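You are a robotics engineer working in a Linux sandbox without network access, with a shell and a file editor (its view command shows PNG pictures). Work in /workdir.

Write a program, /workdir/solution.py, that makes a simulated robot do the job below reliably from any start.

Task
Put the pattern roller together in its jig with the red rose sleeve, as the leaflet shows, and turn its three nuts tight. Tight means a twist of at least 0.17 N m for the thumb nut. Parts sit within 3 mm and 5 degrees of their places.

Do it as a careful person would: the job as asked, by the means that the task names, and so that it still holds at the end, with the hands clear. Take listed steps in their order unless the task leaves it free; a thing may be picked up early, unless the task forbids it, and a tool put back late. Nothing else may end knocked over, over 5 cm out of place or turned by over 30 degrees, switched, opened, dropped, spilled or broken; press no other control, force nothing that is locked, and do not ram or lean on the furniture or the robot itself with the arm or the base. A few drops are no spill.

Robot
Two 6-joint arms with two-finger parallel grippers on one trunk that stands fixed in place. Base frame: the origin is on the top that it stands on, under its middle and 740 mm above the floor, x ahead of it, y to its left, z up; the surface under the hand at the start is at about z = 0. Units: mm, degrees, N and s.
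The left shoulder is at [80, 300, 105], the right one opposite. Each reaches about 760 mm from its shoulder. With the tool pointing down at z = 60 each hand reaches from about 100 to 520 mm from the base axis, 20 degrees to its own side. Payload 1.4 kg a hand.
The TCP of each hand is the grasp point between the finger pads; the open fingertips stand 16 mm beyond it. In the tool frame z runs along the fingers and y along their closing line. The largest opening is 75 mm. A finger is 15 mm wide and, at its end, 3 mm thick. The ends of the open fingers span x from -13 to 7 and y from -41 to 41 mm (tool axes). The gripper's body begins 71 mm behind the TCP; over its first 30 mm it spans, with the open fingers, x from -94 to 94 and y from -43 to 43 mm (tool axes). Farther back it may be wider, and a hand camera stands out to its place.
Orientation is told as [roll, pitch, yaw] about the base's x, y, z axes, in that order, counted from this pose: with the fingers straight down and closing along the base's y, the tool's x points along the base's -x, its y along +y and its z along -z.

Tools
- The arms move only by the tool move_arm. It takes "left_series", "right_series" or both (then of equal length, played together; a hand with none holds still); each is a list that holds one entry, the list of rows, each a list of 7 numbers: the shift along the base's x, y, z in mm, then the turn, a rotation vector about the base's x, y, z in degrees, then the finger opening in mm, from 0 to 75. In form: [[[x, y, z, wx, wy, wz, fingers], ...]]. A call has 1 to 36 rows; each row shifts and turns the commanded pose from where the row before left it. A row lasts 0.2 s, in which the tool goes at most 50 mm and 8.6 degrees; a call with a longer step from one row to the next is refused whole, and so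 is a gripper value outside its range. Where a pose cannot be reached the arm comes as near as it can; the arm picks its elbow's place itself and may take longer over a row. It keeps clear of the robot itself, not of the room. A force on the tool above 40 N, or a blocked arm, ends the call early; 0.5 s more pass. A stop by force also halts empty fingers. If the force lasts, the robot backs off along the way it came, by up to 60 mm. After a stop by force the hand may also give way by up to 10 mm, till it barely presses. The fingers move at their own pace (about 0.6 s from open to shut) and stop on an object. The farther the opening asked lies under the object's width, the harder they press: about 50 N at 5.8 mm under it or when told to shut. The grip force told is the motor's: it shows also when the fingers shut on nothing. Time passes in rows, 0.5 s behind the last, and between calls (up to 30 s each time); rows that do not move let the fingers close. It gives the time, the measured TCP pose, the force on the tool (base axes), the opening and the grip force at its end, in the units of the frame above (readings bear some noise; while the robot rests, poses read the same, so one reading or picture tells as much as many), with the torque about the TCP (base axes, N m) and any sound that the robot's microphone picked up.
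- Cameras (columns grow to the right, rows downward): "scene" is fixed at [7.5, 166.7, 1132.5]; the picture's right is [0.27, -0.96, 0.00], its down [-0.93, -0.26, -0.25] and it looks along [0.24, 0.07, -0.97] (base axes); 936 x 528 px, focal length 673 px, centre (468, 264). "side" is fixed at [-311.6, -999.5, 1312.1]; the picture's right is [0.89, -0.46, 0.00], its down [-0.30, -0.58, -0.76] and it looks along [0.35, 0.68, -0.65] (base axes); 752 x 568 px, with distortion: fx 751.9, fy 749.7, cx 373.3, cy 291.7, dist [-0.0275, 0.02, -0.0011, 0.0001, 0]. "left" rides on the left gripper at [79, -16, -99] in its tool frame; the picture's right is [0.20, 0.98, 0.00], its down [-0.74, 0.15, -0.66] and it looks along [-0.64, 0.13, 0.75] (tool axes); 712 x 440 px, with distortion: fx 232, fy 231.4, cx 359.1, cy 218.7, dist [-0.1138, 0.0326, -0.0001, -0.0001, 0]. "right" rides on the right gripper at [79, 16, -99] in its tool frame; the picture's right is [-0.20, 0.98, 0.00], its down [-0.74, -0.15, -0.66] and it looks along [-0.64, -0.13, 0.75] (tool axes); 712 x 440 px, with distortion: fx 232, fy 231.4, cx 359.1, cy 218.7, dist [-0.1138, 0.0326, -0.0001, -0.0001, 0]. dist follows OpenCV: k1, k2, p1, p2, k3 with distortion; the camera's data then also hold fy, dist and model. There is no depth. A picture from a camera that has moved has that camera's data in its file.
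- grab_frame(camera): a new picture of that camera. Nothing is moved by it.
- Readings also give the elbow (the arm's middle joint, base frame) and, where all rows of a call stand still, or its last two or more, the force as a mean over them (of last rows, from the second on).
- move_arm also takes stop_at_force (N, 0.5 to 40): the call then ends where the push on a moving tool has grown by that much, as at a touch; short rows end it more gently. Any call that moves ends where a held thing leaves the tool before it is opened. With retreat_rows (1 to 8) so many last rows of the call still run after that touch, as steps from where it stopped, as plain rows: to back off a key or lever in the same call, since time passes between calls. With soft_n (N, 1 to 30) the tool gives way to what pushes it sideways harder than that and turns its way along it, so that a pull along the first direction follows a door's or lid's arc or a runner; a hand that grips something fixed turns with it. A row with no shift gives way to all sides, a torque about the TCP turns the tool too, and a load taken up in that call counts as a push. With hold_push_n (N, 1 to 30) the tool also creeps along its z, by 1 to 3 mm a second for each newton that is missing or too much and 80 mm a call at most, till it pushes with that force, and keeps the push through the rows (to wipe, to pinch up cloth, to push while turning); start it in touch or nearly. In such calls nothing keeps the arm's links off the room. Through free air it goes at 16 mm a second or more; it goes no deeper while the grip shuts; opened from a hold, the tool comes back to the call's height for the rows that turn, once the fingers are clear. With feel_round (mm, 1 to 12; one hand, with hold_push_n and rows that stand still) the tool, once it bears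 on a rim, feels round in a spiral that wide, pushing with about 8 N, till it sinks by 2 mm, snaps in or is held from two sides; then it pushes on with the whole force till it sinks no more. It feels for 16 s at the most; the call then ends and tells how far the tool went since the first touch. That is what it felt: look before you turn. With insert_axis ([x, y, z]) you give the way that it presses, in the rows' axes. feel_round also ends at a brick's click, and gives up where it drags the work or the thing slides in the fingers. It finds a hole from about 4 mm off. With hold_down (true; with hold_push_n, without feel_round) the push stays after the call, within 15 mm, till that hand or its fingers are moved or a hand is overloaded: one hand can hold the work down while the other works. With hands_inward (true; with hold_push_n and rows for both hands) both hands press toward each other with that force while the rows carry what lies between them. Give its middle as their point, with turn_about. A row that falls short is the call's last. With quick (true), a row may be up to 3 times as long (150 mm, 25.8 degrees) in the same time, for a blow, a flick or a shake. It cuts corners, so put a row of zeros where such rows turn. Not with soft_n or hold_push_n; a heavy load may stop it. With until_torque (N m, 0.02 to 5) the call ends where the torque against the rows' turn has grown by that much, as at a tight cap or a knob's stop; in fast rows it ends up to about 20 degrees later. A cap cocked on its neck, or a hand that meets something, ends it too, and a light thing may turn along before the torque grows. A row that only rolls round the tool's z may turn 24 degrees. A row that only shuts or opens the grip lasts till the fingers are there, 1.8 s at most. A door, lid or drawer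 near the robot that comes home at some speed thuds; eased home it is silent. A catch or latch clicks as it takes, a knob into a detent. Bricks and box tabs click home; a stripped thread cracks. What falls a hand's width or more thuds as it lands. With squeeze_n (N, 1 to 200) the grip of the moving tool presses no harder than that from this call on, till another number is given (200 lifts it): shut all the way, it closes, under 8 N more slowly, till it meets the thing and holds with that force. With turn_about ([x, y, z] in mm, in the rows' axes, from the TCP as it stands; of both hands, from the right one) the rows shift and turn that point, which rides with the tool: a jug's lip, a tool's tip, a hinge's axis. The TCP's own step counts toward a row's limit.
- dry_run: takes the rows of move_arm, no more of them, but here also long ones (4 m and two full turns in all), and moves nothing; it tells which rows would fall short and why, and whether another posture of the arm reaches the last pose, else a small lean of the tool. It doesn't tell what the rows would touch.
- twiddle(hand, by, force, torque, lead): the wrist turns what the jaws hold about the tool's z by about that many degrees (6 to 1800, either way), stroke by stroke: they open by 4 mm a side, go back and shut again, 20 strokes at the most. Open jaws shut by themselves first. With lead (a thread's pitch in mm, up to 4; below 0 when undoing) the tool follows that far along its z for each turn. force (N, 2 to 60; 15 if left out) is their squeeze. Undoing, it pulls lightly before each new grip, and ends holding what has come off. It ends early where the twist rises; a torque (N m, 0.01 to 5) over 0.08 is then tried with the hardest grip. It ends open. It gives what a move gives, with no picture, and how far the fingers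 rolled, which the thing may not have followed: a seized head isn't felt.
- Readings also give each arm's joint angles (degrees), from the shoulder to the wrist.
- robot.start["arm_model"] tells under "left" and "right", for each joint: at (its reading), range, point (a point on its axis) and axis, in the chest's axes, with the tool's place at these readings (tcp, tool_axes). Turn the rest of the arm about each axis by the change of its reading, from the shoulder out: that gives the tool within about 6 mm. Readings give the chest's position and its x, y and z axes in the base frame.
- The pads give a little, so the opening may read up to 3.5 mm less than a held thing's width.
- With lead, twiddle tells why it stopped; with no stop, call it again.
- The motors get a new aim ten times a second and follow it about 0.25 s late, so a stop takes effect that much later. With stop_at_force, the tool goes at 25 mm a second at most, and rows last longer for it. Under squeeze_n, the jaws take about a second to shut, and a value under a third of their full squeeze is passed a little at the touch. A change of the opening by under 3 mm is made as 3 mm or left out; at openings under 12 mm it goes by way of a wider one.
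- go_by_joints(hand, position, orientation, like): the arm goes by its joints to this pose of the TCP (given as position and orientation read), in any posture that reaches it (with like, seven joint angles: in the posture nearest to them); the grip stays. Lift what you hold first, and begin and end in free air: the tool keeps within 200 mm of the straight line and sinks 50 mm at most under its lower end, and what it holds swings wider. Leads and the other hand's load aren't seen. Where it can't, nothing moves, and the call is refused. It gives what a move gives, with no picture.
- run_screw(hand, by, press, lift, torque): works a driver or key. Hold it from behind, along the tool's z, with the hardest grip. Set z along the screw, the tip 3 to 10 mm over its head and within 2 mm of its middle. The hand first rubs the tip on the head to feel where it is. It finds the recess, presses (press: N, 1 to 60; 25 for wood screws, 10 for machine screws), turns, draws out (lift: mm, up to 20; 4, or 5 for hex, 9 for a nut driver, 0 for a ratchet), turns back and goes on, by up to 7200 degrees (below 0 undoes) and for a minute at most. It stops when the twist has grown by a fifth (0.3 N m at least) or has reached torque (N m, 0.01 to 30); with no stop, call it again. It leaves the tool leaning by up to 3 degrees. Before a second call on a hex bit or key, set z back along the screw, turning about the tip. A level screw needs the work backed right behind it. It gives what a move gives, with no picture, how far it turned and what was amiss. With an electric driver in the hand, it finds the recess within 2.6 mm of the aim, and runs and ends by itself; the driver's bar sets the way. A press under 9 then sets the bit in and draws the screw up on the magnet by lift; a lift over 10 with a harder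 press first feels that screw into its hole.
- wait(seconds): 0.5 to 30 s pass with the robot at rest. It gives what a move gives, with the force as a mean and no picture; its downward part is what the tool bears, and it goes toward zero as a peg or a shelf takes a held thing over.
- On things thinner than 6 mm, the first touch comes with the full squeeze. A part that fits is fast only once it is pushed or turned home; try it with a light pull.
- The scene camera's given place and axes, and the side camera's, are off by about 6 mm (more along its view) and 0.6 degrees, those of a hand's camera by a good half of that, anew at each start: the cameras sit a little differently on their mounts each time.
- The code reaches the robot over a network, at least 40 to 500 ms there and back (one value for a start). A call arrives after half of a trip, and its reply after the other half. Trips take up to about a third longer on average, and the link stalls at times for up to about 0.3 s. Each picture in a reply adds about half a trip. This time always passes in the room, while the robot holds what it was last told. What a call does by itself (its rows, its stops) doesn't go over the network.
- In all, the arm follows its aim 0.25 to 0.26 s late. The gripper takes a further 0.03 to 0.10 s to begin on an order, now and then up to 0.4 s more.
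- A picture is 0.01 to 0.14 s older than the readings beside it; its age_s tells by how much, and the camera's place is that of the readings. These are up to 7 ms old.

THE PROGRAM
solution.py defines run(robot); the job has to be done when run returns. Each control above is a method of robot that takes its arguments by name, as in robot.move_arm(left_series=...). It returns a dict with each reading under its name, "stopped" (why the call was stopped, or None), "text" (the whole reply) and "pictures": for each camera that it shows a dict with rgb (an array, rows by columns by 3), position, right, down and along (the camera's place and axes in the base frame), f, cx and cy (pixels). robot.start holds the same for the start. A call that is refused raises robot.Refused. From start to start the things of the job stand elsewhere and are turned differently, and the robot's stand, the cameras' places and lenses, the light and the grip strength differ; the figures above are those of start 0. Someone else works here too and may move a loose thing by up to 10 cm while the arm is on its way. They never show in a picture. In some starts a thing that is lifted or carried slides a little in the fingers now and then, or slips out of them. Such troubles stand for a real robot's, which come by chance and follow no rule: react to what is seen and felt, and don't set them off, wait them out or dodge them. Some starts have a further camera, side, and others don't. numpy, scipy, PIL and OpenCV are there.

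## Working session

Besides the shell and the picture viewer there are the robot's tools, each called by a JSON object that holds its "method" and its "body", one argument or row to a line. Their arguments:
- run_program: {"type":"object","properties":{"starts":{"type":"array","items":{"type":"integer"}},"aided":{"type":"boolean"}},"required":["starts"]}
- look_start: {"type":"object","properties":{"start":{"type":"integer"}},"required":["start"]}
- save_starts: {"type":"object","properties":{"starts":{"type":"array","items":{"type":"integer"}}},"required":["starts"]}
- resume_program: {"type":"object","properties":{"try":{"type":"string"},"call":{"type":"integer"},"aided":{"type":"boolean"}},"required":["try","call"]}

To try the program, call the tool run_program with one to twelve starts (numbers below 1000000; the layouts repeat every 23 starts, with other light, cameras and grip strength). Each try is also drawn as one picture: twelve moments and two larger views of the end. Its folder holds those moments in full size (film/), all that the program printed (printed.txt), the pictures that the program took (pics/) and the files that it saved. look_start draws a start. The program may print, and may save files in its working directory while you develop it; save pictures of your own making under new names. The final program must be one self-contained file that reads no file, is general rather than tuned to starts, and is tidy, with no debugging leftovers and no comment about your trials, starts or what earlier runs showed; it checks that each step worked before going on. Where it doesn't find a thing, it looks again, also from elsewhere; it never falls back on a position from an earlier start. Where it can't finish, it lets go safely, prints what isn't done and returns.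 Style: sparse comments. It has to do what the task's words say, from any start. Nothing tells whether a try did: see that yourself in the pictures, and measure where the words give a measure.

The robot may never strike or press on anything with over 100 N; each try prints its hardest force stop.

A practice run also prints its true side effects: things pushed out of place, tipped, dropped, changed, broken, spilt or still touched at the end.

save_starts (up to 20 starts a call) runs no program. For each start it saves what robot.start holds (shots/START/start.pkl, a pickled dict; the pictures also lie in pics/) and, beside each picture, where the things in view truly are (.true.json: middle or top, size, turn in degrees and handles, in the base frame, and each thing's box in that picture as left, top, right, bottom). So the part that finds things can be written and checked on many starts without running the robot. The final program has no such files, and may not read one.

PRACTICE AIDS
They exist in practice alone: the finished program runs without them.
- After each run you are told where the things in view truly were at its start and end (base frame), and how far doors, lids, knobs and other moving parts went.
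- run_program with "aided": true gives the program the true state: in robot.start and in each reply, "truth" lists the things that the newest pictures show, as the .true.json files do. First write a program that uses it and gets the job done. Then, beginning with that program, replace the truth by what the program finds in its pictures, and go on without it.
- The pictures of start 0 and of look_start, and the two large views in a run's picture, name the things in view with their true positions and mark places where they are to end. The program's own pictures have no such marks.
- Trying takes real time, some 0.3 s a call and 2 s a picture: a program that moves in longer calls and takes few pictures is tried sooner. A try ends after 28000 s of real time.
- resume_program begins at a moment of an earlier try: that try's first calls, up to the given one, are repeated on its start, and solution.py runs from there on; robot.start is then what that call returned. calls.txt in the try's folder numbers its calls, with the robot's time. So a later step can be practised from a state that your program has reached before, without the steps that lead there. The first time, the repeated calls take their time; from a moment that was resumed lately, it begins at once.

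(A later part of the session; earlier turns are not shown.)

```bash
cd /workdir; ls; ls src dev; wc -l src/*.py; cat dev/mk.sh; cat dev/w0.py
```

```text
dev
pics
runs
shots
solution.py
src
start0
dev:
L.py
S.py
ba0.py
base.py
cam.py
d1.py
d2.py
d3.py
d4.py
d5.py
d6.py
dry.py
dry2.py
dry3.py
dry4.py
dry5.py
dry6.py
dry7.py
e2.py
e3.py
e4.py
fake.py
fit.py
j1.pkl
j1.py
j2.pkl
j2.py
j3.py
j4.py
j5.pkl
j5.py
j6.py
k0.py
k1.py
kin.py
lay.py
lib.py
m1.py
mk.sh
mont.py
o.sh
p1.py
p2.py
p3.py
p4.py
proxy.py
r1.py
r10.py
r2.py
r3.py
r4.py
r5.py
r6.py
r7.py
r8.py
r9.py
s4.pkl
sol_019.py
src_019
src_ctx3
sub.py
t1.py
truth.py
w0.py
x0.py
x1.py
x2.py
x3.py
x_dry.py
y0.py
y1.py
z0.py

src:
a_geo.py
b_things.py
c_plan.py
d_see.py
e_find.py
f_arm.py
f_scout.py
g_hand.py
g_wind.py
h_job.py
  224 src/a_geo.py
  149 src/b_things.py
   91 src/c_plan.py
  265 src/d_see.py
  210 src/e_find.py
  124 src/f_arm.py
  104 src/f_scout.py
  225 src/g_hand.py
   83 src/g_wind.py
  209 src/h_job.py
 1684 total
cd /workdir; cat src/*.py dev/proxy.py "$@" > solution.py; python3 -c "import ast;ast.parse(open('/workdir/solution.py').read())"
KINDS = {k.name: k for k in (CORE, SLEEVE, SPARE, FOAM, HANDLE, NUT, PLATE)}
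_look = Arm.look
def look(a):
    v = _look(a); LOG[-1].update(camera=v.camera, tool=a.pose, width=a.width, tag='look', q=a.q)
    if JOB and JOB[0].held: LOG[-1].update(held=JOB[0].held.kind.name, hold=JOB[0].hold)
    if JOB: LOG[-1].update(things=[(t.kind.name, t.pose.copy(), t.mounted) for t in JOB[0].things])
    return v
Arm.look = look
JOB = []; JIG = [np.zeros(3)]
def true(s, thing=None):
    name = thing.kind.name if thing else NUT.name; at = thing.middle if thing else s.centre
    r = [(np.array(t['centre']) - JIG[0], t['yaw'], t['tilt']) for t in s.arm.robot.truth or [] if t['name'] == name]
    return 'T{} {:.0f} {:.0f}'.format(*min(r, key=lambda t: norm(t[0] - at))) if r else ''
Handler.true = Winder.true = true
def mark(s):
    n = s.arm.robot.n
    pickle.dump(dict(frame=s.model.given_frame, x=s.model.x, things=[(t.kind.name, t.pose, t.mounted) for t in s.things], clutter=s.clutter, opening=s.arm.opening,
                     offset=s.arm.camera_offset, undone=s.undone, jig=JIG[0], lookouts=s.lookouts, lens=s.lens.__dict__), open(f'mark{n}.pkl', 'wb'))
    say('MARK', n, len(s.undone), 't', s.arm.reply['time'], 'real', round(time.time() - T0), 'cpu', round(time.process_time()))
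Job.mark = mark
_init = Job.__init__
def init(s, robot): _init(s, robot); JOB.append(s)
Job.__init__ = init
_run = run
def run(robot):
    watchdog(LIMIT); robot = Proxy(robot)
    for t in robot.start.get('truth') or []:
        if t['name'] == 'roller frame': JIG[0] = np.array(t['centre'][:2] + [0.])
    try: _run(robot)
    except BaseException:
        import traceback; say(traceback.format_exc()[-900:])
    say('END', JOB[0].undone, JOB[0].arm.reply['time'], round(time.time() - T0))
    pickle.dump([o if o.get('tag') == 'look' else {k: v for k, v in o.items() if k != 'pictures'} for o in LOG], open('log.pkl', 'wb')); pickle.dump({}, open('state.pkl', 'wb'))
LIMIT = 1500
```

```bash
cd /workdir; cat src/a_geo.py src/b_things.py src/c_plan.py
```

```text
"""Puts the pattern roller together in its jig, with the left arm.

Units are mm, degrees and N. Poses are 4 x 4 matrices in the jig's frame: its origin lies on
the table under the jig's middle, and its y runs along the row of rods, toward the sleeve.
"""
from dataclasses import dataclass
from functools import lru_cache
from itertools import product, takewhile

import cv2
import numpy as np
from scipy.sparse.csgraph import dijkstra
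from scipy.spatial.transform import Rotation


class Trouble(Exception):
    """A step did not work."""


# ---------------------------------------------------------------- geometry

UP = np.array([0., 0., 1.])
DOWN = np.diag([-1., 1., -1.])


def sin(angle):
    return np.sin(np.radians(angle))


def cos(angle):
    return np.cos(np.radians(angle))


def bearing(v):
    return np.degrees(np.arctan2(v[1], v[0]))


def wrap(angle):
    return (angle + 180) % 360 - 180


def norm(v):
    return np.linalg.norm(v, axis=-1)


def unit(v):
    return v / np.maximum(norm(v), 1e-9)[..., None]


def rot(axis, angle):
    c, s = cos(angle), sin(angle)
    if axis == "x":
        return np.array([[1, 0, 0], [0, c, -s], [0, s, c]])
    if axis == "y":
        return np.array([[c, 0, s], [0, 1, 0], [-s, 0, c]])
    return np.array([[c, -s, 0], [s, c, 0], [0, 0, 1]])


def pose(rotation, position=(0, 0, 0)):
    T = np.eye(4)
    T[:3, :3], T[:3, 3] = rotation, position
    return T


def shift(x=0., y=0., z=0.):
    return pose(np.eye(3), (x, y, z))


def spin(angle):
    return pose(rot("z", angle))


def inverse(T):
    return pose(T[:3, :3].T, -T[:3, :3].T @ T[:3, 3])


def apply(T, points):
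    return np.asarray(points, float) @ T[:3, :3].T + T[:3, 3]


def nudge(x):
    """The pose given by a shift and a rotation vector."""
    return pose(cv2.Rodrigues(np.radians(x[3:6]))[0], x[:3])


def about(pivot, turn):
    """The turn by a rotation vector about a point."""
    return nudge(np.r_[pivot, turn]) @ shift(*-pivot)


def step(a, b):
    """The shift and the rotation vector that take pose a to pose b."""
    turn = Rotation.from_matrix(b[:3, :3] @ a[:3, :3].T).as_rotvec(degrees=True)
    return np.r_[b[:3, 3] - a[:3, 3], turn]


def stepped(T, x):
    return pose(nudge(x)[:3, :3] @ T[:3, :3], T[:3, 3] + x[:3])


def tool_pose(position, heading, tilt):
    """Fingers down, closing across the heading, their tips swung toward it by the tilt."""
    return pose(rot("z", heading) @ rot("y", -tilt) @ DOWN, position)


def raised(T, height):
    return shift(z=height) @ T


def lean(T):
    return np.degrees(np.arccos(np.clip(T[2, 2], -1, 1)))


def jacobian(function, x):
    at = function(x)
    return at, np.stack([(function(x + d) - at) / .01 for d in .01 * np.eye(len(x))], 1)


# ---------------------------------------------------------------- the arm's kinematics

SHOULDER = np.array([60., 300., 105.])
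WRIST_TO_TCP = np.array([-44., 0., -166.25])
MOUNT = pose(rot("z", 78.31) @ rot("x", -41.05), [79, -16.35, -99.55])
LOWEST = np.array([-148., -88., 2., -88., 2., -118.])
HIGHEST = np.array([173., 118., 175., 88., 178., 118.])
SWAY = np.array([1.5, 1., 1., 1., 1., .4])


def chain(q):
    """The tool's pose and the places of shoulder, elbow and wrist joints, in the robot's frame."""
    R, places = rot("z", -q[0]), [SHOULDER]
    for angle, link in ((0, (20, 0, 0)), (q[1], (0, 0, 264)), (q[2] - 90, (245, 0, 60)),
                        (q[3] - 90, (0, 0, -74))):
        R = R @ rot("y", angle)
        places.append(places[-1] + R @ link)
    R = R @ rot("x", q[4] - 90) @ rot("z", q[5])
    return pose(R @ DOWN, places[-1] + R @ WRIST_TO_TCP), np.array(places[1:])


def solve_chain(T):
    R = T[:3, :3] @ DOWN
    wrist = T[:3, 3] - R @ WRIST_TO_TCP - SHOULDER
    hand = rot("z", -bearing(wrist)) @ R
    pitch = bearing([hand[2, 2], hand[0, 2]])
    out, up = norm(wrist[:2]) - 20 + 74 * sin(pitch), wrist[2] + 74 * cos(pitch)
    forearm = np.hypot(245, 60)
    bend = (out ** 2 + up ** 2 - 264 ** 2 - forearm ** 2) / (2 * 264 * forearm)
    if abs(bend) > .98:
        return None
    bend = np.degrees(np.arccos(bend))
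    q2 = bearing([up, out]) - bearing([264 + forearm * cos(bend), forearm * sin(bend)])
    q3 = bend + bearing([245, 60])
    q5 = np.degrees(np.arccos(np.clip(hand[1, 2], -1, 1)))
    return np.array([-bearing(wrist), q2, q3, pitch + 180 - q2 - q3, q5,
                     bearing([hand[1, 1], hand[1, 0]])])


def leeway(q):
    return -np.inf if q is None else min((q - LOWEST).min(), (HIGHEST - q).min())


class ArmModel:
    """Where the hand truly is at given joint readings, learnt from sightings of the jig."""

    # Joint offsets, camera mount, the robot's place, sag of the joints that bear weight.
    PRIOR = np.array([4.] * 6 + [3.] * 3 + [.5] * 3 + [20.] * 3 + [1.5] * 3 + [.7] * 4)

    def __init__(self, robot_frame):
        self.given_frame = robot_frame
        self.sightings = []
        self.set(np.zeros(len(self.PRIOR)))

    def set(self, x):
        self.x = x
        self.mount = MOUNT @ nudge(x[6:12])
        self.frame = self.given_frame @ shift(*SHOULDER) @ nudge(x[12:18]) @ shift(*-SHOULDER)
        self.shoulder = apply(self.frame, SHOULDER)

    def error(self, q):
        levers = sin([q[1], q[1] + q[2], q[1:4].sum() - 180, q[4] - 90])
        return self.x[:6] + np.r_[0, self.x[18:] * levers, 0]

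    def links(self, q):
        T, places = chain(q + self.error(q))
        return self.frame @ T, apply(self.frame, places)

    def tool(self, q):
        return self.links(q)[0]

    def joints(self, T):
        q = solve_chain(inverse(self.frame) @ T)
        return None if q is None else q - self.error(q - self.error(q))

    def within_reach(self, T, pivot):
        """The least turn about the pivot that swings the fingers out till the wrist can take pose T."""
        axis = np.cross(unit((pivot - self.shoulder) * [1, 1, 0]), UP)
        for angle in np.arange(0, 30, .5):
            q = self.joints(about(pivot, angle * axis) @ T)
            if q is not None and q[3] < HIGHEST[3] - 1.5:
                break
        return about(pivot, angle * axis)

    def learn(self, q, camera, information):
        """Adds a sighting: the camera's pose, and how well nudges of the jig were seen from it."""
        loose = np.diag(np.square([.2, .2, .2, .06, .06, .06]))
        weight = np.linalg.cholesky(np.linalg.inv(np.linalg.inv(information) + loose)).T
        self.sightings.append((q, camera, weight))

        def misses(x):
            self.set(x)
            return np.concatenate([w @ step(np.eye(4), self.tool(q) @ self.mount @ inverse(c))
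                                   for q, c, w in self.sightings])

        x, prior = self.x, np.diag(self.PRIOR ** -2)
        for _ in range(3):
            miss, J = jacobian(misses, x)
            trust = np.repeat(1 / (1 + (norm(miss.reshape(-1, 6)) / 8) ** 2), 6)
            if len(self.sightings) < 5:
                trust[:] = 1
            x = x - np.linalg.solve(J.T @ (J * trust[:, None]) + prior,
                                    J.T @ (trust * miss) + prior @ x)
        self.set(x)


# ---------------------------------------------------------------- the things of the job

RODS = (67., 16., -67.)
BOARD, BED, SHOULDERS, PLATE_TOP, TIPS = 15.4, 17., 119., 127., 139.
BOARD_SIZE, PLATE_SIZE = (49.7, 114.5), (18., 85., 8.)
HOLE, REST_HEIGHT, FLANGE, PITCH = 3.5, 14., 4., 1.
LEAFLET_FOOT, LEAFLET_LEAN, WALL = 172., 33., 395.


@dataclass(frozen=True, eq=False)
class Kind:
    """Hue is red over green and blue over green, as logarithms. A profile gives radii from foot to top."""
    name: str
    height: float
    width: float
    hue: tuple
    profile: tuple = ()
    bore: float = 0.
    reversible: bool = False
    squeeze: float = 200.


CORE = Kind("wooden core", 100, 32, (.21, -.37), ((21.5, 0), (22, 4), (15.8, 4), (15.8, 98), (15, 100)), 5.5)
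SLEEVE = Kind("rose sleeve", 95, 52, (.75, -.15), ((24.7, 0), (25.4, 2), (25.4, 93), (24.7, 95)), 16.4, True, 8)
SPARE = Kind("ribbed sleeve", 95, 52, (-.26, .23), SLEEVE.profile, SLEEVE.bore)
FOAM = Kind("foam roller", 100, 48, (.22, -.8), ((23.2, 0), (23.9, 1.5), (23.9, 98.5), (23.2, 100)), 5.5, True, 8)
HANDLE = Kind("wooden handle", 102, 29, (.46, -.46),
              ((12, 0), (11.9, 13), (14.5, 40), (14.5, 62), (11.9, 89), (12, 102)), 5.6, True)
NUT = Kind("thumb nut", 14, 24, (.25, -.85), ((7.8, 0), (7.8, 4.5), (11.8, 4.5), (11.8, 14)), 3.3)
PLATE = Kind("side plate", 8, 36, (-.45, -.2))
KIT = (SLEEVE, SPARE, FOAM, CORE, HANDLE, PLATE, NUT, NUT, NUT)


@dataclass(eq=False)
class Thing:
    """The pose's origin is the middle of the foot, its z the part's axis."""
    kind: Kind
    pose: np.ndarray
    mounted: bool = False

    @property
    def middle(self):
        return apply(self.pose, [0, 0, self.kind.height / 2])

    @property
    def points(self):
        return apply(self.pose, surface(self.kind))

    def solids(self):
        if self.kind is PLATE:
            return [solid(self.pose, PLATE_SIZE[:2], 0, self.kind.height)]
        flange = [solid(self.pose, (22,), 0, FLANGE)] if self.kind is CORE else []
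        return [solid(self.pose, (self.kind.width / 2,), 0, self.kind.height)] + flange


def resting(kind, tip=0.):
    """The pose of a part that rests on the table, tipped by this angle, its middle over the origin."""
    T = pose(rot("y", tip + (3.8 if tip == 90 and kind is CORE else 0))) @ shift(z=-kind.height / 2)
    return shift(z=-apply(T, surface(kind))[:, 2].min()) @ T


def solid(T, half, low, high):
    """A box, or a cylinder if only a radius is given."""
    return inverse(T @ shift(z=(low + high) / 2)), (half[0], half[-1], (high - low) / 2), len(half) == 1


def distances(solids, points):
    """How far each point is from the nearest of the solids."""
    frames, half, rounded = solids
    local = np.abs(frames[:, :3, :3] @ points.T + frames[:, :3, 3:])
    local[rounded, 0] = np.hypot(local[rounded, 0], local[rounded, 1])
    local[rounded, 1] = -np.inf
    beyond = local - half[:, :, None]
    return (np.sqrt((np.maximum(beyond, 0) ** 2).sum(1)) + np.minimum(beyond.max(1), 0)).min(0)


def packed(solids):
    return [np.array(column) for column in zip(*solids)]


# The jig and its rods, the wall and its sill, and the trim laid out for another job.
FURNITURE = ([solid(np.eye(4), BOARD_SIZE, 0, BOARD), solid(np.eye(4), PLATE_SIZE[:2], 0, BED)]
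             + [solid(shift(y=y), (r,), BED, top) for y in RODS for r, top in ((5, SHOULDERS), (3, TIPS))]
             + [solid(shift(y=WALL + 100), (2000, 100), 0, 2000), solid(shift(-420, WALL), (198, 55), 0, 30),
                solid(shift(92, -384), (50, 100), 0, 20), solid(shift(-50, -397), (54, 100), 0, 16)])


def leaflet(things):
    """The leaflet leans back from its foot, which lies behind all the parts."""
    T = pose(rot("y", LEAFLET_LEAN), (LEAFLET_FOOT, 0, 0))
    back = max([0, *(apply(inverse(T), thing.points)[:, 0].max() for thing in things)])
    return solid(T @ shift(x=100 + back), (100, 1000), -20, 330)


def robot_solids(frame):
    """The robot's mast, the foot of its left arm, and its right arm."""
    return [solid(frame, (60,), 0, 1200), solid(frame @ shift(*SHOULDER[:2]), (40,), 0, 60),
            solid(frame @ shift(400, -300), (400, 130), 0, 500)]


# Spheres round the hand, margin included, that the robot keeps off its own foot and upper arm.
GUARD = np.array([(x, side * y, z, radius) for side in (1, -1) for x, y, z, radius in (
    (1, 38, 10, 40), (1, 49, -34, 43), (-4, 53, -62, 46), (-88, 67, -57, 32), (-42, 18, -57, 80))]
    + [(87, -18, -105, 48), (74, -15, -116, 50), (95, -61, -57, 4), (-31, 5, -126, 53)], float)


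def own_gap(q):
    """About how much farther the robot lets its hand come toward its own body."""
    turret = pose(rot("z", -q[0]), SHOULDER)
    upper = turret @ pose(rot("y", q[1]), (20, 0, 0))
    body = [solid(shift(*SHOULDER[:2]), (9, 77), -41, 41), solid(turret @ shift(-10), (24, 21), -28, 1),
            solid(upper, (-1.5, 4.5), 0, 260), solid(upper @ shift(9), (2.5, 6), -13, 13)]
    return (distances(packed(body), apply(chain(q)[0], GUARD[:, :3])) - GUARD[:, 3]).min()


@lru_cache(maxsize=None)
def surface(kind):
    """Points all over a part."""
    if kind is PLATE:
        x, y, z = PLATE_SIZE
        return np.array(list(product((-x, 0, x), np.linspace(-y, y, 18), (0, z))))
    radii, heights = np.transpose(kind.profile)
    levels = np.linspace(0, kind.height, 2 + int(kind.height // 15))
    rims = list(kind.profile) + list(zip(np.interp(levels, heights, radii), levels)) + [(kind.bore, 0)]
    return np.array([(r * cos(a), r * sin(a), z) for r, z in rims for a in range(0, 360, 30)])


@lru_cache(maxsize=None)
def finger(opening, side):
    """Points all over one finger, in the tool's frame."""
    points = []
    for z, back, thickness in ((16, -8, 3), (9, -13, 5), (1, -19, 7), (-8, -26, 10), (-18, -34, 13),
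                               (-28, -41, 16), (-37, -48, 19), (-48, -70, 22), (-58, -92, 28)):
        for x in np.linspace(back, 7, 2 + (7 - back) // (8 if z > -20 else 14)):
            points += [(x, side * opening / 2, z), (x, side * (opening / 2 + thickness), z)]
    return np.array(points)


@lru_cache(maxsize=None)
def hand_spheres(opening):
    """Centres and radii that cover fingers, body, wrist motor and camera, in the tool's frame."""
    fingers = np.vstack([finger(opening, side) for side in (1, -1)])
    slides = product((-88, -65, -42, -19, 3), (-opening / 2 - 37, opening / 2 + 37), [-69], [6])
    body = product((-84, -63, -42, -21, 0), (-35, -12, 12, 35), [-83], [13])
    motor = product([-44], [0], (-115, -145, -175), [42])
    camera = [(79, -16, -99, 19), (68, -14, -120, 17), (45, -10, -130, 16), (20, -5, -125, 18)]
    return np.vstack([np.c_[fingers, np.zeros(len(fingers))], *slides, *body, *motor, *camera])


# ---------------------------------------------------------------- free space

class Space:
    """Tells how near the arm, and what it holds, comes to anything else."""

    def __init__(self, model, solids, opening, load=np.zeros((0, 3)), floor=0.):
        self.model, self.floor = model, floor
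        self.solids = packed(FURNITURE + robot_solids(model.frame) + solids)
        self.hand = hand_spheres(round(opening))
        self.spheres = np.vstack([self.hand, np.c_[load, np.zeros(len(load))]])

    def lowest(self, T, spheres):
        return (apply(T, spheres[:, :3])[:, 2] - spheres[:, 3]).min()

    def clearance(self, q):
        if leeway(q) < 1:
            return -np.inf
        T, (shoulder, elbow, wrist, _) = self.model.links(q)
        height = self.lowest(T, self.hand) - self.floor
        if height < 0:
            return height
        points, radii = apply(T, self.spheres[:, :3]), self.spheres[:, 3]
        limb = np.vstack([np.linspace(elbow, wrist, 5), np.linspace(shoulder, elbow, 5)[2:]])
        gaps = distances(self.solids, np.vstack([points, limb])) - np.r_[radii, [42] * len(limb)]
        own = own_gap(q) + 7 if norm((T[:3, 3] - shoulder)[:2]) < 330 else np.inf
        apart = norm(points[len(self.hand):, None] - np.linspace(shoulder, elbow, 12)).min(initial=np.inf) - 40
        return min(gaps.min(), own, apart, height if self.floor else 3 * height)

    def along(self, poses, enough=-np.inf):
        """The least clearance at these tool poses; gives up once it is under enough."""
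        least = np.inf
        for T in poses:
            least = min(least, self.clearance(self.model.joints(T)))
            if least <= enough:
                break
        return least

    def route(self, start, goal, room=18.):
        """Joint vectors by which the arm gets from start to goal; over all loose things if it can."""
        weights = np.array([5., 5., 5., 4., 3.5, 1.8])
        ends = [(q, min(self.clearance(q), room) - 1) for q in (start, goal)]
        bases = [(T[:2, 3], self.lowest(T, self.spheres)) for T in map(self.model.tool, (start, goal))]

        def free(q):
            T = self.model.tool(q)
            height = min(cruise, *(low - 25 + 1.5 * norm(T[:2, 3] - place) for place, low in bases))
            need = min(room, *(gap + .12 * norm((q - end) * weights) for end, gap in ends))
            return self.lowest(T, self.spheres) > height and self.clearance(q) >= need

        def passable(a, b):
            count = 2 + int(norm((a - b) * weights) / 9)
            return all(free(a + (b - a) * k) for k in chance.permutation(np.linspace(0, 1, count)[1:-1]))

        chance = np.random.default_rng(0)
        nodes, verdicts = [start, goal], {}
        for cruise in (112, 112, 112, 10, 10, 10):
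            verdicts = {leg: passed for leg, passed in verdicts.items() if passed or cruise > 10}
            nodes += [q for q in self.waypoints(start, goal, chance) if q is not None and free(q)]
            lengths = norm((np.array(nodes)[:, None] - nodes) * weights) + 40
            for _ in range(400):
                for (i, j), passed in verdicts.items():
                    if not passed:
                        lengths[i, j] = lengths[j, i] = 0
                before, path = dijkstra(lengths, indices=0, return_predecessors=True)[1], [1]
                while path[0] > 0:
                    path.insert(0, before[path[0]])
                if path[0] < 0:
                    break
                for leg in zip(path, path[1:]):
                    if leg not in verdicts:
                        verdicts[leg] = passable(nodes[leg[0]], nodes[leg[1]])
                    if not verdicts[leg]:
                        break
                else:
                    return [nodes[i] for i in path[1:]]
        raise Trouble("no free way for the arm")

    def waypoints(self, start, goal, chance):
        for q in (start, goal):
            T = self.model.tool(q)
            out = unit((T[:3, 3] - self.model.shoulder) * [1, 1, 0])
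            for rise in chance.uniform(10, 190, 8):
                swing = np.cross(out, UP) * chance.uniform(0, rise / 4)
                yield self.model.joints(stepped(T, np.r_[rise * UP + chance.normal(0, rise / 12, 3), swing]))
            for _ in range(4):
                yield np.r_[q[0], chance.uniform([-25, 60, 72, 80], [15, 85, 86, 100]), q[5]]
        for _ in range(10):
            q = start + (goal - start) * chance.uniform(0, 1)
            yield np.r_[q[0], chance.uniform([-25, 55, 65, 70], [20, 95, 86, 110]), q[5] * chance.uniform(0, 1)]
```

```bash
cd /workdir; cat src/d_see.py src/e_find.py
```

```text
# ---------------------------------------------------------------- pictures and outlines

GREEN, ANY, METAL, BRASS = range(4)


def given_pose(picture):
    u, _, v = np.linalg.svd(np.c_[picture["right"], picture["down"], picture["along"]])
    return pose(u @ v, picture["position"])


class View:
    """A picture, its lens, the camera's pose, and a mask of what the hand hides."""

    def __init__(self, picture, camera):
        self.image = picture["rgb"].astype(np.float32)
        self.size = np.array(self.image.shape[1::-1])
        self.focal = np.array([picture["f"], picture.get("fy", picture["f"])])
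        self.centre = np.array([picture["cx"], picture["cy"]])
        self.distortion = np.array(picture.get("dist", np.zeros(5)), float)
        self.camera = camera
        self.hidden = np.zeros(self.image.shape[:2], np.uint8)

    def project(self, points):
        """Pixels of points; those outside the lens's field land far off the picture."""
        local = (points - self.camera[:3, 3]) @ self.camera[:3, :3]
        x, y = np.moveaxis(local[..., :2] / np.maximum(local[..., 2:], 1), -1, 0)
        k1, k2, p1, p2, k3 = self.distortion
        r = np.minimum(x * x + y * y, 5)
        radial = 1 + r * (k1 + r * (k2 + r * k3))
        return np.stack([x * radial + 2 * p1 * x * y + p2 * (r + 2 * x * x),
                         y * radial + p1 * (r + 2 * y * y) + 2 * p2 * x * y], -1) * self.focal + self.centre

    def shows(self, pixels, hidden=None):
        inside = ((pixels > 3) & (pixels < self.size - 4)).all(-1)
        column, row = np.moveaxis(np.clip(pixels + .5, 0, self.size - 1).astype(int), -1, 0)
        return inside & ((self.hidden if hidden is None else hidden)[row, column] == 0)

    def quality(self, points):
        """From 0 to 1: how well the table at these points is seen, from near and from above."""
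        sight = self.camera[:3, 3] - points
        distance = norm(sight)
        steep = np.clip((sight[..., 2] / distance - .4) / .4, 0, 1)
        return self.shows(self.project(points)) * steep * np.minimum(330 / distance, 1) ** 2

    def cover(self, clouds, margin=2):
        """The hand's mask with the hulls of these point clouds added."""
        mask = np.zeros_like(self.hidden)
        for points in clouds:
            ahead = points[(points - self.camera[:3, 3]) @ self.camera[:3, 2] > 5]
            if len(ahead):
                pixels = np.clip(self.project(ahead), -3000, 3000).astype(np.int32)
                cv2.fillConvexPoly(mask, cv2.convexHull(pixels), 1)
        return self.hidden | cv2.dilate(mask, np.ones((2 * margin + 1,) * 2, np.uint8))

    def mask(self, thing, things):
        """What hides a thing: the hand, and all that stands in front of it."""
        eye = self.camera[:3, 3]
        return self.cover([other.points for other in things if other is not thing
                           and other.points[:, 2].max() > thing.middle[2]
                           and norm(other.middle - eye) < norm(thing.middle - eye)])

    def edges(self, outline, T, hidden=None):
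        """The outline's samples in sight at pose T, their pixels, and outward normals there."""
        samples = outline(apply(inverse(T), self.camera[:3, 3]))
        points = apply(T, samples[:, :3])
        pixels = self.project(points)
        along, out = (self.project(points + .2 * samples[:, k:k + 3] @ T[:3, :3].T) - pixels for k in (3, 6))
        normals = unit(along) @ [[0, 1], [-1, 0]]
        normals *= np.where((normals * out).sum(1) < 0, -1, 1)[:, None]
        seen = self.shows(pixels, hidden)
        return samples[seen], pixels[seen], normals[seen]


def sample(image, pixels):
    flat = pixels.reshape(-1, pixels.shape[-2] if pixels.ndim > 2 else 1, 2).astype(np.float32)
    values = np.concatenate([cv2.remap(image, flat[k:k + 30000], None, cv2.INTER_LINEAR,
                                       borderMode=cv2.BORDER_REPLICATE) for k in range(0, len(flat), 30000)])
    return values.reshape(pixels.shape[:-1] + image.shape[2:])


def contrast(inner, outer, sort):
    change = (inner - outer) / ((inner + outer).mean(-1, keepdims=True) / 2 + 20)
    yellow, beside = ((c[..., 1] - c[..., 2]) / (c[..., 1] + c[..., 2] + 30) for c in (inner, outer))
    return np.choose(sort.astype(int), [change[..., 1] - change[..., 0], .6 * norm(change), .8 * change[..., 2],
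                                        .2 * norm(change) + 1.5 * (yellow - beside)])


def trace(image, pixels, normals, sorts, reach):
    """How far along each normal the nearest clear edge lies, and how clear it is."""
    steps = np.arange(-reach - 1.5, reach + 1.6, .5)
    across, aside = pixels[:, None] + normals[:, None] * steps[:, None], (normals @ [[0, 1], [-1, 0]])[:, None]
    colours = sum(sample(image, across + k * aside) for k in (-1, 0, 1)) / 3
    inner, outer, steps = colours[:, :-4], colours[:, 4:], steps[3:-3]
    strength = contrast(inner, outer, sorts[:, None])
    slope = strength * ((inner + outer).mean(-1) / 2 + 20)
    left, here, right = slope[:, :-2], slope[:, 1:-1], slope[:, 2:]
    strength = np.maximum(strength[:, 1:-1], 0) * (here >= left) * (here > right)
    best = np.arange(len(pixels)), (np.sqrt(strength) * np.exp(-.5 * (steps / reach) ** 2)).argmax(1)
    between = .5 * (left - right)[best] / np.minimum((left - 2 * here + right)[best], -1e-6)
    return steps[best[1]] + .5 * np.clip(between, -.5, .5), strength[best]


@dataclass
class Fit:
    """Of the total of samples in sight, count lie on an edge."""
    pose: np.ndarray
    information: np.ndarray
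    count: int = 0
    total: int = 0

    @property
    def share(self):
        return self.count / max(self.total, 1)


def fit(views, outline, place, spread, reaches=(8, 5, 3, 2, 2), masks=None):
    """Moves an outline, by the numbers that place turns into a pose, onto the pictures' edges."""
    x, prior = np.zeros(len(spread)), np.diag(np.array(spread, float) ** -2)
    for reach in reaches:
        found, strengths, trust = [], [], []
        for view, hidden in zip(views, masks or [None] * len(views)):
            samples, pixels, normals = view.edges(outline, place(x), hidden)
            if len(samples):
                offsets, strength = trace(view.image, pixels, normals, samples[:, 9], reach)
                found.append((view, samples[:, :3], normals, (pixels * normals).sum(1) + offsets))
                strengths = np.r_[strengths, strength]
                trust = np.r_[trust, np.clip(strength / .2, 0, 1) ** 2 * samples[:, 10]]
        if len(trust) < 8:
            return Fit(place(x), prior)

        def misses(x):
            T = place(x)
            return np.concatenate([(view.project(apply(T, points)) * normals).sum(1) - goal
                                   for view, points, normals, goal in found])

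        J = jacobian(misses, x)[1]
        for scale in reach / np.array([1, 2, 3.5, 3.5]):
            miss = misses(x)
            weight = trust / (1 + (miss / scale) ** 2) ** 2 / (reach / 2) ** 2
            information = J.T @ (J * weight[:, None]) + prior
            x = x - np.linalg.solve(information, J.T @ (weight * miss) + prior @ x)
    met = (np.abs(misses(x)) < 1) & (strengths > .06)
    return Fit(place(x), information, int(met.sum()), len(met))


def edge(points, along, out, sort=ANY, weight=1.):
    """Outline samples: place, direction, the way out of the thing, sort of contrast, weight."""
    ones = np.ones((len(points), 1))
    return np.hstack([points, ones * along, ones * out, ones * [sort, weight]])


def segment(a, b, out, gap=3., **look):
    a, b = np.array(a, float), np.array(b, float)
    return edge(np.linspace(a, b, 3 + int(norm(b - a) / gap))[1:-1], unit(b - a), out, **look)


def ring(centre, radius, angles, outward=1, **look):
    out = np.c_[cos(angles), sin(angles), 0 * angles]
    return edge(centre + radius * out, np.cross(UP, out), outward * out, **look)


def flanks(foot, rims, eye, **look):
    """The two lines at which the eye grazes a cone between two rims."""
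    (r0, z0), (r1, z1) = rims
    eye, slope = eye - foot, (r0 - r1) / (z1 - z0)
    graze = (r0 - slope * (eye[2] - z0)) / max(norm(eye[:2]), 1e-6)
    if abs(graze) > .9:
        return []
    angles = bearing(eye) + np.degrees(np.arccos(graze)) * np.array([1, -1])
    return [segment(foot + r0 * out + z0 * UP, foot + r1 * out + z1 * UP, out, **look)
            for out in np.c_[cos(angles), sin(angles), [0, 0]]]


def slab(x, y, low, high, eye, **look):
    """The silhouette of a flat box seen from above."""
    sides = []
    for s in (1, -1):
        z = low if s * eye[0] > x else high
        sides.append(segment([s * x, -y, z], [s * x, y, z], [s, 0, 0], 3, **look))
        z = low if s * eye[1] > y else high
        sides.append(segment([-x, s * y, z], [x, s * y, z], [0, s, 0], 1.5, **look))
    return sides


def jig_outline(eye):
    """The board, the frame's base and its rods."""
    parts = slab(18.16, 85, 15.6, BED, eye, sort=GREEN) + slab(*BOARD_SIZE, BOARD, BOARD, eye, weight=.4)
    for foot in np.outer(RODS, [0, 1, 0]):
        parts += flanks(foot, ((3, 124), (3, 137)), eye, gap=1.5) + flanks(foot, ((5, 50), (5, 117)), eye, weight=.6)
        parts.append(ring(foot + 138.5 * UP, 3.06, bearing(foot - eye) + np.linspace(-52, 52, 5), sort=METAL))
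    return np.vstack(parts)


def top_outline(eye):
    """The side plate on the frame, and where its green ends at the studs."""
    studs = []
    for foot in np.outer(RODS, [0, 1, 0]):
        studs += flanks(foot, ((3, PLATE_TOP + 3), (3, TIPS - .5)), eye, gap=1., sort=GREEN)
        studs.append(ring(foot + 138.5 * UP, 3.06, bearing(foot - eye) + np.linspace(-70, 70, 11), sort=GREEN))
    studs = np.vstack(studs)
    studs[:, 6:9] *= -1
    return np.vstack(slab(*PLATE_SIZE[:2], SHOULDERS, PLATE_TOP, eye, sort=GREEN, weight=.5) + [studs])


def turned_outline(kind, eye):
    """Flanks, rims and bore of a turned part, as far as the part itself doesn't hide them."""
    foot, rims = np.zeros(3), kind.profile
    around = np.linspace(0, 360, int(12 + kind.width), endpoint=False)
    parts = [line for pair in zip(rims, rims[1:]) if pair[1][1] > pair[0][1] + 2
             for line in flanks(foot, pair, eye, gap=min(4, kind.height / 8))]
    ledges = [max(a, b) for a, b in zip(rims, rims[1:]) if a[1] == b[1]]
    parts += [ring(z * UP, radius, around) for radius, z in (rims[0], rims[-1], *ledges)]
    if not 0 < eye[2] < kind.height:
        parts.append(ring(kind.height * (eye[2] > 0) * UP, kind.bore, around[::2], -1))
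    samples = np.vstack(parts)
    radii, heights = np.transpose(rims)

    def covered(ways):
        sight = samples[:, None, :3] + unit(eye - samples[:, None, :3]) * ways[:, None]
        return (np.interp(sight[..., 2], heights, radii, left=0, right=0) - norm(sight[..., :2]) > .35).any(1)

    if kind is NUT:
        samples[~covered(-np.geomspace(1, 24, 8)) & (norm(samples[:, :2]) > 5), 9] = BRASS
    return samples[~covered(np.geomspace(2, 110, 12))]


def plate_outline(eye):
    x, y, z = PLATE_SIZE
    holes = [ring(np.array([0, rod, z]), HOLE, np.arange(0., 360, 30), -1, weight=.7) for rod in RODS]
    return np.vstack(slab(x, y, 0, z, eye, sort=GREEN) + holes)


def outline_of(kind):
    return plate_outline if kind is PLATE else lambda eye: turned_outline(kind, eye)


def likeliest(view, outline, poses, hidden=None):
    """Of some poses near the first, the one at which the outline lies on the clearest edges."""
    samples, _, normals = view.edges(outline, poses[0], hidden)
    if len(samples) < 8:
        return poses[0]
    poses, blurred = np.array(poses), cv2.GaussianBlur(view.image, (0, 0), 1.2)
    pixels = view.project(samples[:, :3] @ poses[:, :3, :3].transpose(0, 2, 1) + poses[:, None, :3, 3])
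    strength = contrast(sample(blurred, pixels - 2 * normals), sample(blurred, pixels + 2 * normals), samples[:, 9])
    return poses[((np.clip(strength, -.3, .35) * view.shows(pixels, hidden)) @ samples[:, 10]).argmax()]


def aim_at_jig(view, span):
    """Turns the view's camera, by up to span degrees, to where the jig's outline fits best."""
    samples, pixels, normals = view.edges(lambda eye: jig_outline(eye)[::3], np.eye(4))
    if len(samples) < 30:
        return
    blurred, eye = cv2.GaussianBlur(view.image, (0, 0), 1.5), view.camera[:3, 3]
    for reach, pitch in ((span, 1.), (1., .4)):
        angles = np.arange(-reach, reach + .01, pitch)
        rolls = np.linspace(-.6, .6, 3 + 2 * int(reach / 3)) * reach
        turns = Rotation.from_rotvec(np.array(list(product(angles, angles, rolls))) @ view.camera[:3, :3].T,
                                     degrees=True).as_matrix()
        pixels = view.project((samples[:, :3] - eye) @ turns + eye)
        strength = contrast(sample(blurred, pixels - 2.5 * normals), sample(blurred, pixels + 2.5 * normals),
                            samples[:, 9])
        score = (np.clip(strength, -.3, .4) * view.shows(pixels)) @ samples[:, 10]
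        view.camera = pose(turns[score.argmax()] @ view.camera[:3, :3], eye)


# ---------------------------------------------------------------- finding things

CELL = 2.
WORK_AREA = (-330, 194), (-400, 390)


def grid(xs, ys, cell=CELL):
    X, Y = np.meshgrid(np.arange(*xs, cell), np.arange(*ys, cell))
    return np.stack([X, Y, 0 * X], -1)


def peaks(score, count):
    tops = np.argwhere(score == cv2.dilate(score, np.ones((11, 11), np.uint8)))
    return [tuple(cell) for cell in tops[np.argsort(-score[tuple(tops.T)])[:count]]]


def outside(kind, angle):
    """A square of cells that tell how far they lie outside a part that is stretched out at this angle."""
    length = 2 * PLATE_SIZE[1] if kind is PLATE else kind.height
    half = (length / 2 + 18) // CELL * CELL
    along, across, _ = (grid((-half, half + 1), (-half, half + 1)) @ rot("z", angle)).transpose(2, 0, 1)
    radii, heights = np.transpose(kind.profile or [(kind.width / 2, 0)])
    return np.maximum(np.abs(along) - length / 2, np.abs(across) - np.interp(along + length / 2, heights, radii))


def rim_match(edges, beyond, blur):
    """How well edges, given as doubled angles, follow a shape's rim if it is laid on each cell."""
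    down, across = np.gradient(beyond)
    rim = np.exp(-.5 * (beyond / blur) ** 2)
    kernel = rim / rim.sum() * np.exp(2j * np.arctan2(down, across))
    return cv2.filter2D(edges.real, -1, kernel.real) + cv2.filter2D(edges.imag, -1, kernel.imag)


def locate_camera(view, span):
    """Puts the view's camera where the jig says it is."""
    aim_at_jig(view, span)
    for reaches in ((8, 5, 3, 2, 2), (4, 3, 2, 2)):
        found = fit([view], jig_outline, nudge, [8, 8, 8, 3, 3, 3], reaches)
        view.camera = inverse(found.pose) @ view.camera
    return found


def find_jig(view):
    """Where the jig stands in the frame that the view's camera is told in, if the view shows it."""
    points, given = grid((100, 560), (-50, 700)) + BED * UP, view.camera
    pixels = view.project(points)
    colours = sample(view.image, pixels)
    green = np.clip((colours[..., 1] - colours[..., 0]) / (colours.mean(-1) + 20), 0, .2) * view.shows(pixels)
    beyond = outside(PLATE, 90)
    inner, outer = beyond < 0, (beyond > 2) & (beyond < 14)
    share, place = .65, None
    for cell in peaks(cv2.filter2D(green, -1, inner / inner.sum() - outer / outer.sum()), 4):
        view.camera = shift(*BED * UP - points[cell]) @ given
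        found = locate_camera(view, 6)
        say(' jig', points[cell], found.count, round(found.share, 2), given[:3, 3] - view.camera[:3, 3])  #D
        if found.share > share and found.count > 200:
            share, place = found.share, (given[:3, 3] - view.camera[:3, 3]) * [1, 1, 0]
    return place


def hue(logs):
    return logs[..., [0, 2]] - logs[..., 1:2]


def refit(thing, view, hidden, reach=6.):
    """Fits a part that rests on something anew, near where it is thought to be."""
    outline, T = outline_of(thing.kind), thing.pose
    offsets = sorted(product(np.arange(-reach, reach + .1, 1.5), repeat=2), key=norm)
    T = likeliest(view, outline, [shift(x, y) @ T for x, y in offsets], hidden)
    middle = apply(T, [0, 0, thing.kind.height / 2])
    tipped, across = abs(T[2, 2]) < .98, unit(np.cross(UP, T[:3, 2]))
    play = [3, 3, 1, 4 if tipped or thing.kind is PLATE else .01, 2 if tipped else .01]
    return fit([view], outline, lambda x: shift(*x[:3]) @ about(middle, UP * x[3] + across * x[4]) @ T,
               play, (4, 3, 2, 2), [hidden])


def floor_at(x, y):
    return BOARD if abs(x) < BOARD_SIZE[0] and abs(y) < BOARD_SIZE[1] else 0.


def refit_any_way(nut, view, hidden):
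    """A nut that fell may have come to rest any way up, or leaning on something."""
    found = refit(nut, view, hidden)
    x, y, _ = Thing(NUT, found.pose).middle
    poses = [shift(x, y, floor_at(x, y)) @ spin(yaw) @ resting(NUT, tip) for tip in (0, 40, 90, 125, 150, 180)
             for yaw in range(0, 360, 30 if tip % 180 else 360)]
    fits = [refit(Thing(NUT, T), view, hidden, 4.5) for T in poses if T[:3, 2] @ found.pose[:3, 2] < .95]
    other = max(fits, key=lambda other: other.share)
    say('  anyway', round(found.share, 2), round(lean(found.pose)), round(other.share, 2), round(lean(other.pose)))  #D
    return other if other.share > found.share + .08 else found


class Survey:
    """Finds loose parts in views from many sides, by laying the pictures onto level planes."""

    def __init__(self, views, earlier):
        self.views, self.earlier = views, earlier
        self.things = [thing for thing in earlier if thing.mounted]
        self.points, self.planes = grid(*WORK_AREA), {}

    def plane(self, height):
        """Mean colour (as logarithms) and mean edge direction (as a doubled angle) at this height."""
        if height not in self.planes:
            points, colour, edges, total = self.points + height * UP, 0, 0, 1e-3
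            for view in self.views:
                clear = view.shows(view.project(points), view.cover([thing.points for thing in self.things], 1))
                weight = cv2.erode((view.quality(points) * clear).astype(np.float32), None)
                logs = np.log(sample(view.image, view.project(points)) + 10)
                tensor = ((cv2.Sobel(logs, -1, 1, 0) + 1j * cv2.Sobel(logs, -1, 0, 1)) ** 2).sum(-1)
                edges += weight * tensor / (np.abs(tensor) + .5)
                colour += weight[..., None] * logs
                total += weight
            colour = colour / total[..., None]
            colour[total < .1] = np.median(colour[total > .1], 0)
            self.planes[height] = colour, edges / (total + .3)
        return self.planes[height]

    def standing(self, kind):
        """A standing part shows as two circles at the height of its top."""
        edges, radii = self.plane(kind.height)[1], norm(grid((-30, 31), (-30, 31)))
        score = sum(rim_match(edges, radii - radius, 1.3) for radius in (kind.profile[-1][0], kind.bore)) / 2
        return [Thing(kind, shift(*self.points[cell])) for cell in peaks(score, 8) if score[cell] > .25]

    def stretched(self, kind, T, count):
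        """A part that lies with its length along x at pose T shows by its outline and colour."""
        colour, edges = self.plane(round(T[2, 3] + 7 if kind is PLATE else kind.width / 2))
        angles = np.arange(0, 180 if kind.reversible or kind is PLATE else 360, 5)
        unlike = np.clip(norm((hue(colour) - kind.hue) * [1, .55]) - .1, 0, .3).astype(np.float32)
        scores = []
        for beyond in (outside(kind, angle) for angle in angles):
            inner = (beyond < -2) / (beyond < -2).sum()
            scores.append(rim_match(edges, beyond, 1.8) - 1.5 * cv2.filter2D(unlike, -1, inner))
        return [Thing(kind, pose(rot("z", angles[np.argmax([score[cell] for score in scores])]), self.points[cell]) @ T)
                for cell in peaks(np.max(scores, 0), count)]

    def plausible(self, thing):
        """Has it the right colour, and room to be there?"""
        taken = [other.points for other in self.things if other.points[:, 2].min() < thing.points[:, 2].max()]
        inner = thing.middle + .6 * (thing.points - thing.middle)
        if any(norm(inner[:, None, :2] - points[:, :2]).min() < 6 for points in taken):
            return False
        if distances(packed(FURNITURE), thing.middle[None])[0] < 3:
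            return False
        colours = [sample(view.image, pixels[view.shows(pixels)]) for view in self.nearest(thing, 6)
                   for pixels in [view.project(inner)] if view.shows(pixels).any()]
        if not colours:
            return False
        off = (np.median(hue(np.log(np.vstack(colours) + 10)), 0) - thing.kind.hue) * [1, .55]
        say('   hue', thing.kind.name, thing.middle, off.round(2).tolist())  #D
        return norm(off) < {CORE: .16, HANDLE: .19, NUT: .4}.get(thing.kind, .3)

    def nearest(self, thing, count):
        views = [view for view in self.views if view.quality(thing.middle) > .05]
        return sorted(views, key=lambda view: -view.quality(thing.middle))[:count]

    def rated(self, thing):
        """The part as fitted in the best views of it, and how much of its outline they show."""
        fits = [refit(thing, view, view.mask(thing, self.things), 3) for view in self.nearest(thing, 5)]
        fits = sorted(fits, key=lambda found: -found.share * min(found.count, 50))[:max(2, len(fits) - 2)]
        if not fits:
            return thing, 0
        say('   rated', thing.kind.name, thing.middle, round(lean(thing.pose)), np.array([f.share for f in fits]), [f.count for f in fits])  #D
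        return Thing(thing.kind, fits[0].pose), np.mean([found.share for found in fits])

    def likeliest(self, things):
        rated = [self.rated(thing) for thing in things if self.plausible(thing)]
        thing, share = max(rated, key=lambda pair: pair[1], default=(None, 0))
        return thing if thing and share > (.75 if thing.kind is NUT else .58) else None

    def find_plate(self):
        plate = self.likeliest(thing for height in (REST_HEIGHT, 0)
                               for thing in self.stretched(PLATE, pose(rot("z", 90), height * UP), 3))
        if plate:
            holes = apply(plate.pose, [[0, RODS[1], PLATE.height], [0, -RODS[1], PLATE.height]])
            light = sum(np.log(sample(view.image, pixels)[:, 1] + 10) * view.shows(pixels).all()
                        for view in self.nearest(plate, 6) for pixels in [view.project(holes)])
            say('   holes', light)  #D
            plate.pose = plate.pose @ spin(180 * (light[0] > light[1]))
        return plate

    def find_standing(self, kind):
        if kind is PLATE:
            return self.find_plate()
        return self.likeliest(self.standing(kind) + [thing for thing in self.earlier if thing.kind is kind
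                                                     and not thing.mounted and thing.points[:, 2].min() < BED])

    def find_fallen(self, kind):
        """From afar, a fallen nut is no more than a yellow spot; it counts as upright till it is seen close."""
        if kind is not NUT:
            return None if kind is PLATE else self.likeliest(self.stretched(kind, resting(kind, 90), 8))
        radii = norm(grid((-24, 25), (-24, 25)))
        inner, outer = radii < 9, np.abs(radii - 20) < 4
        low, high = (cv2.filter2D(hue(self.plane(floor + 9)[0])[..., 1], -1, outer / outer.sum() - inner / inner.sum())
                     for floor in (0, BOARD))
        score = np.where((np.abs(self.points[..., :2]) < BOARD_SIZE).all(-1), high, low)
        spots = [self.points[cell][:2] for cell in peaks(score, 16) if score[cell] > .2]
        say('   spots', [(self.points[c][:2], score[c].round(2)) for c in peaks(score, 16)])  #D
        return next(filter(self.plausible, (Thing(NUT, shift(*spot, floor_at(*spot))) for spot in spots)), None)

    def find(self, kinds):
        """Adds one thing for each of the kinds; gives back the kinds that it didn't find."""
        for search in (self.find_standing, self.find_fallen):
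            missing, self.planes = [], {}
            for kind in kinds:
                thing = search(kind)
                self.things += [thing] if thing else []
                missing += [] if thing else [kind]
            kinds = missing
        return kinds
```

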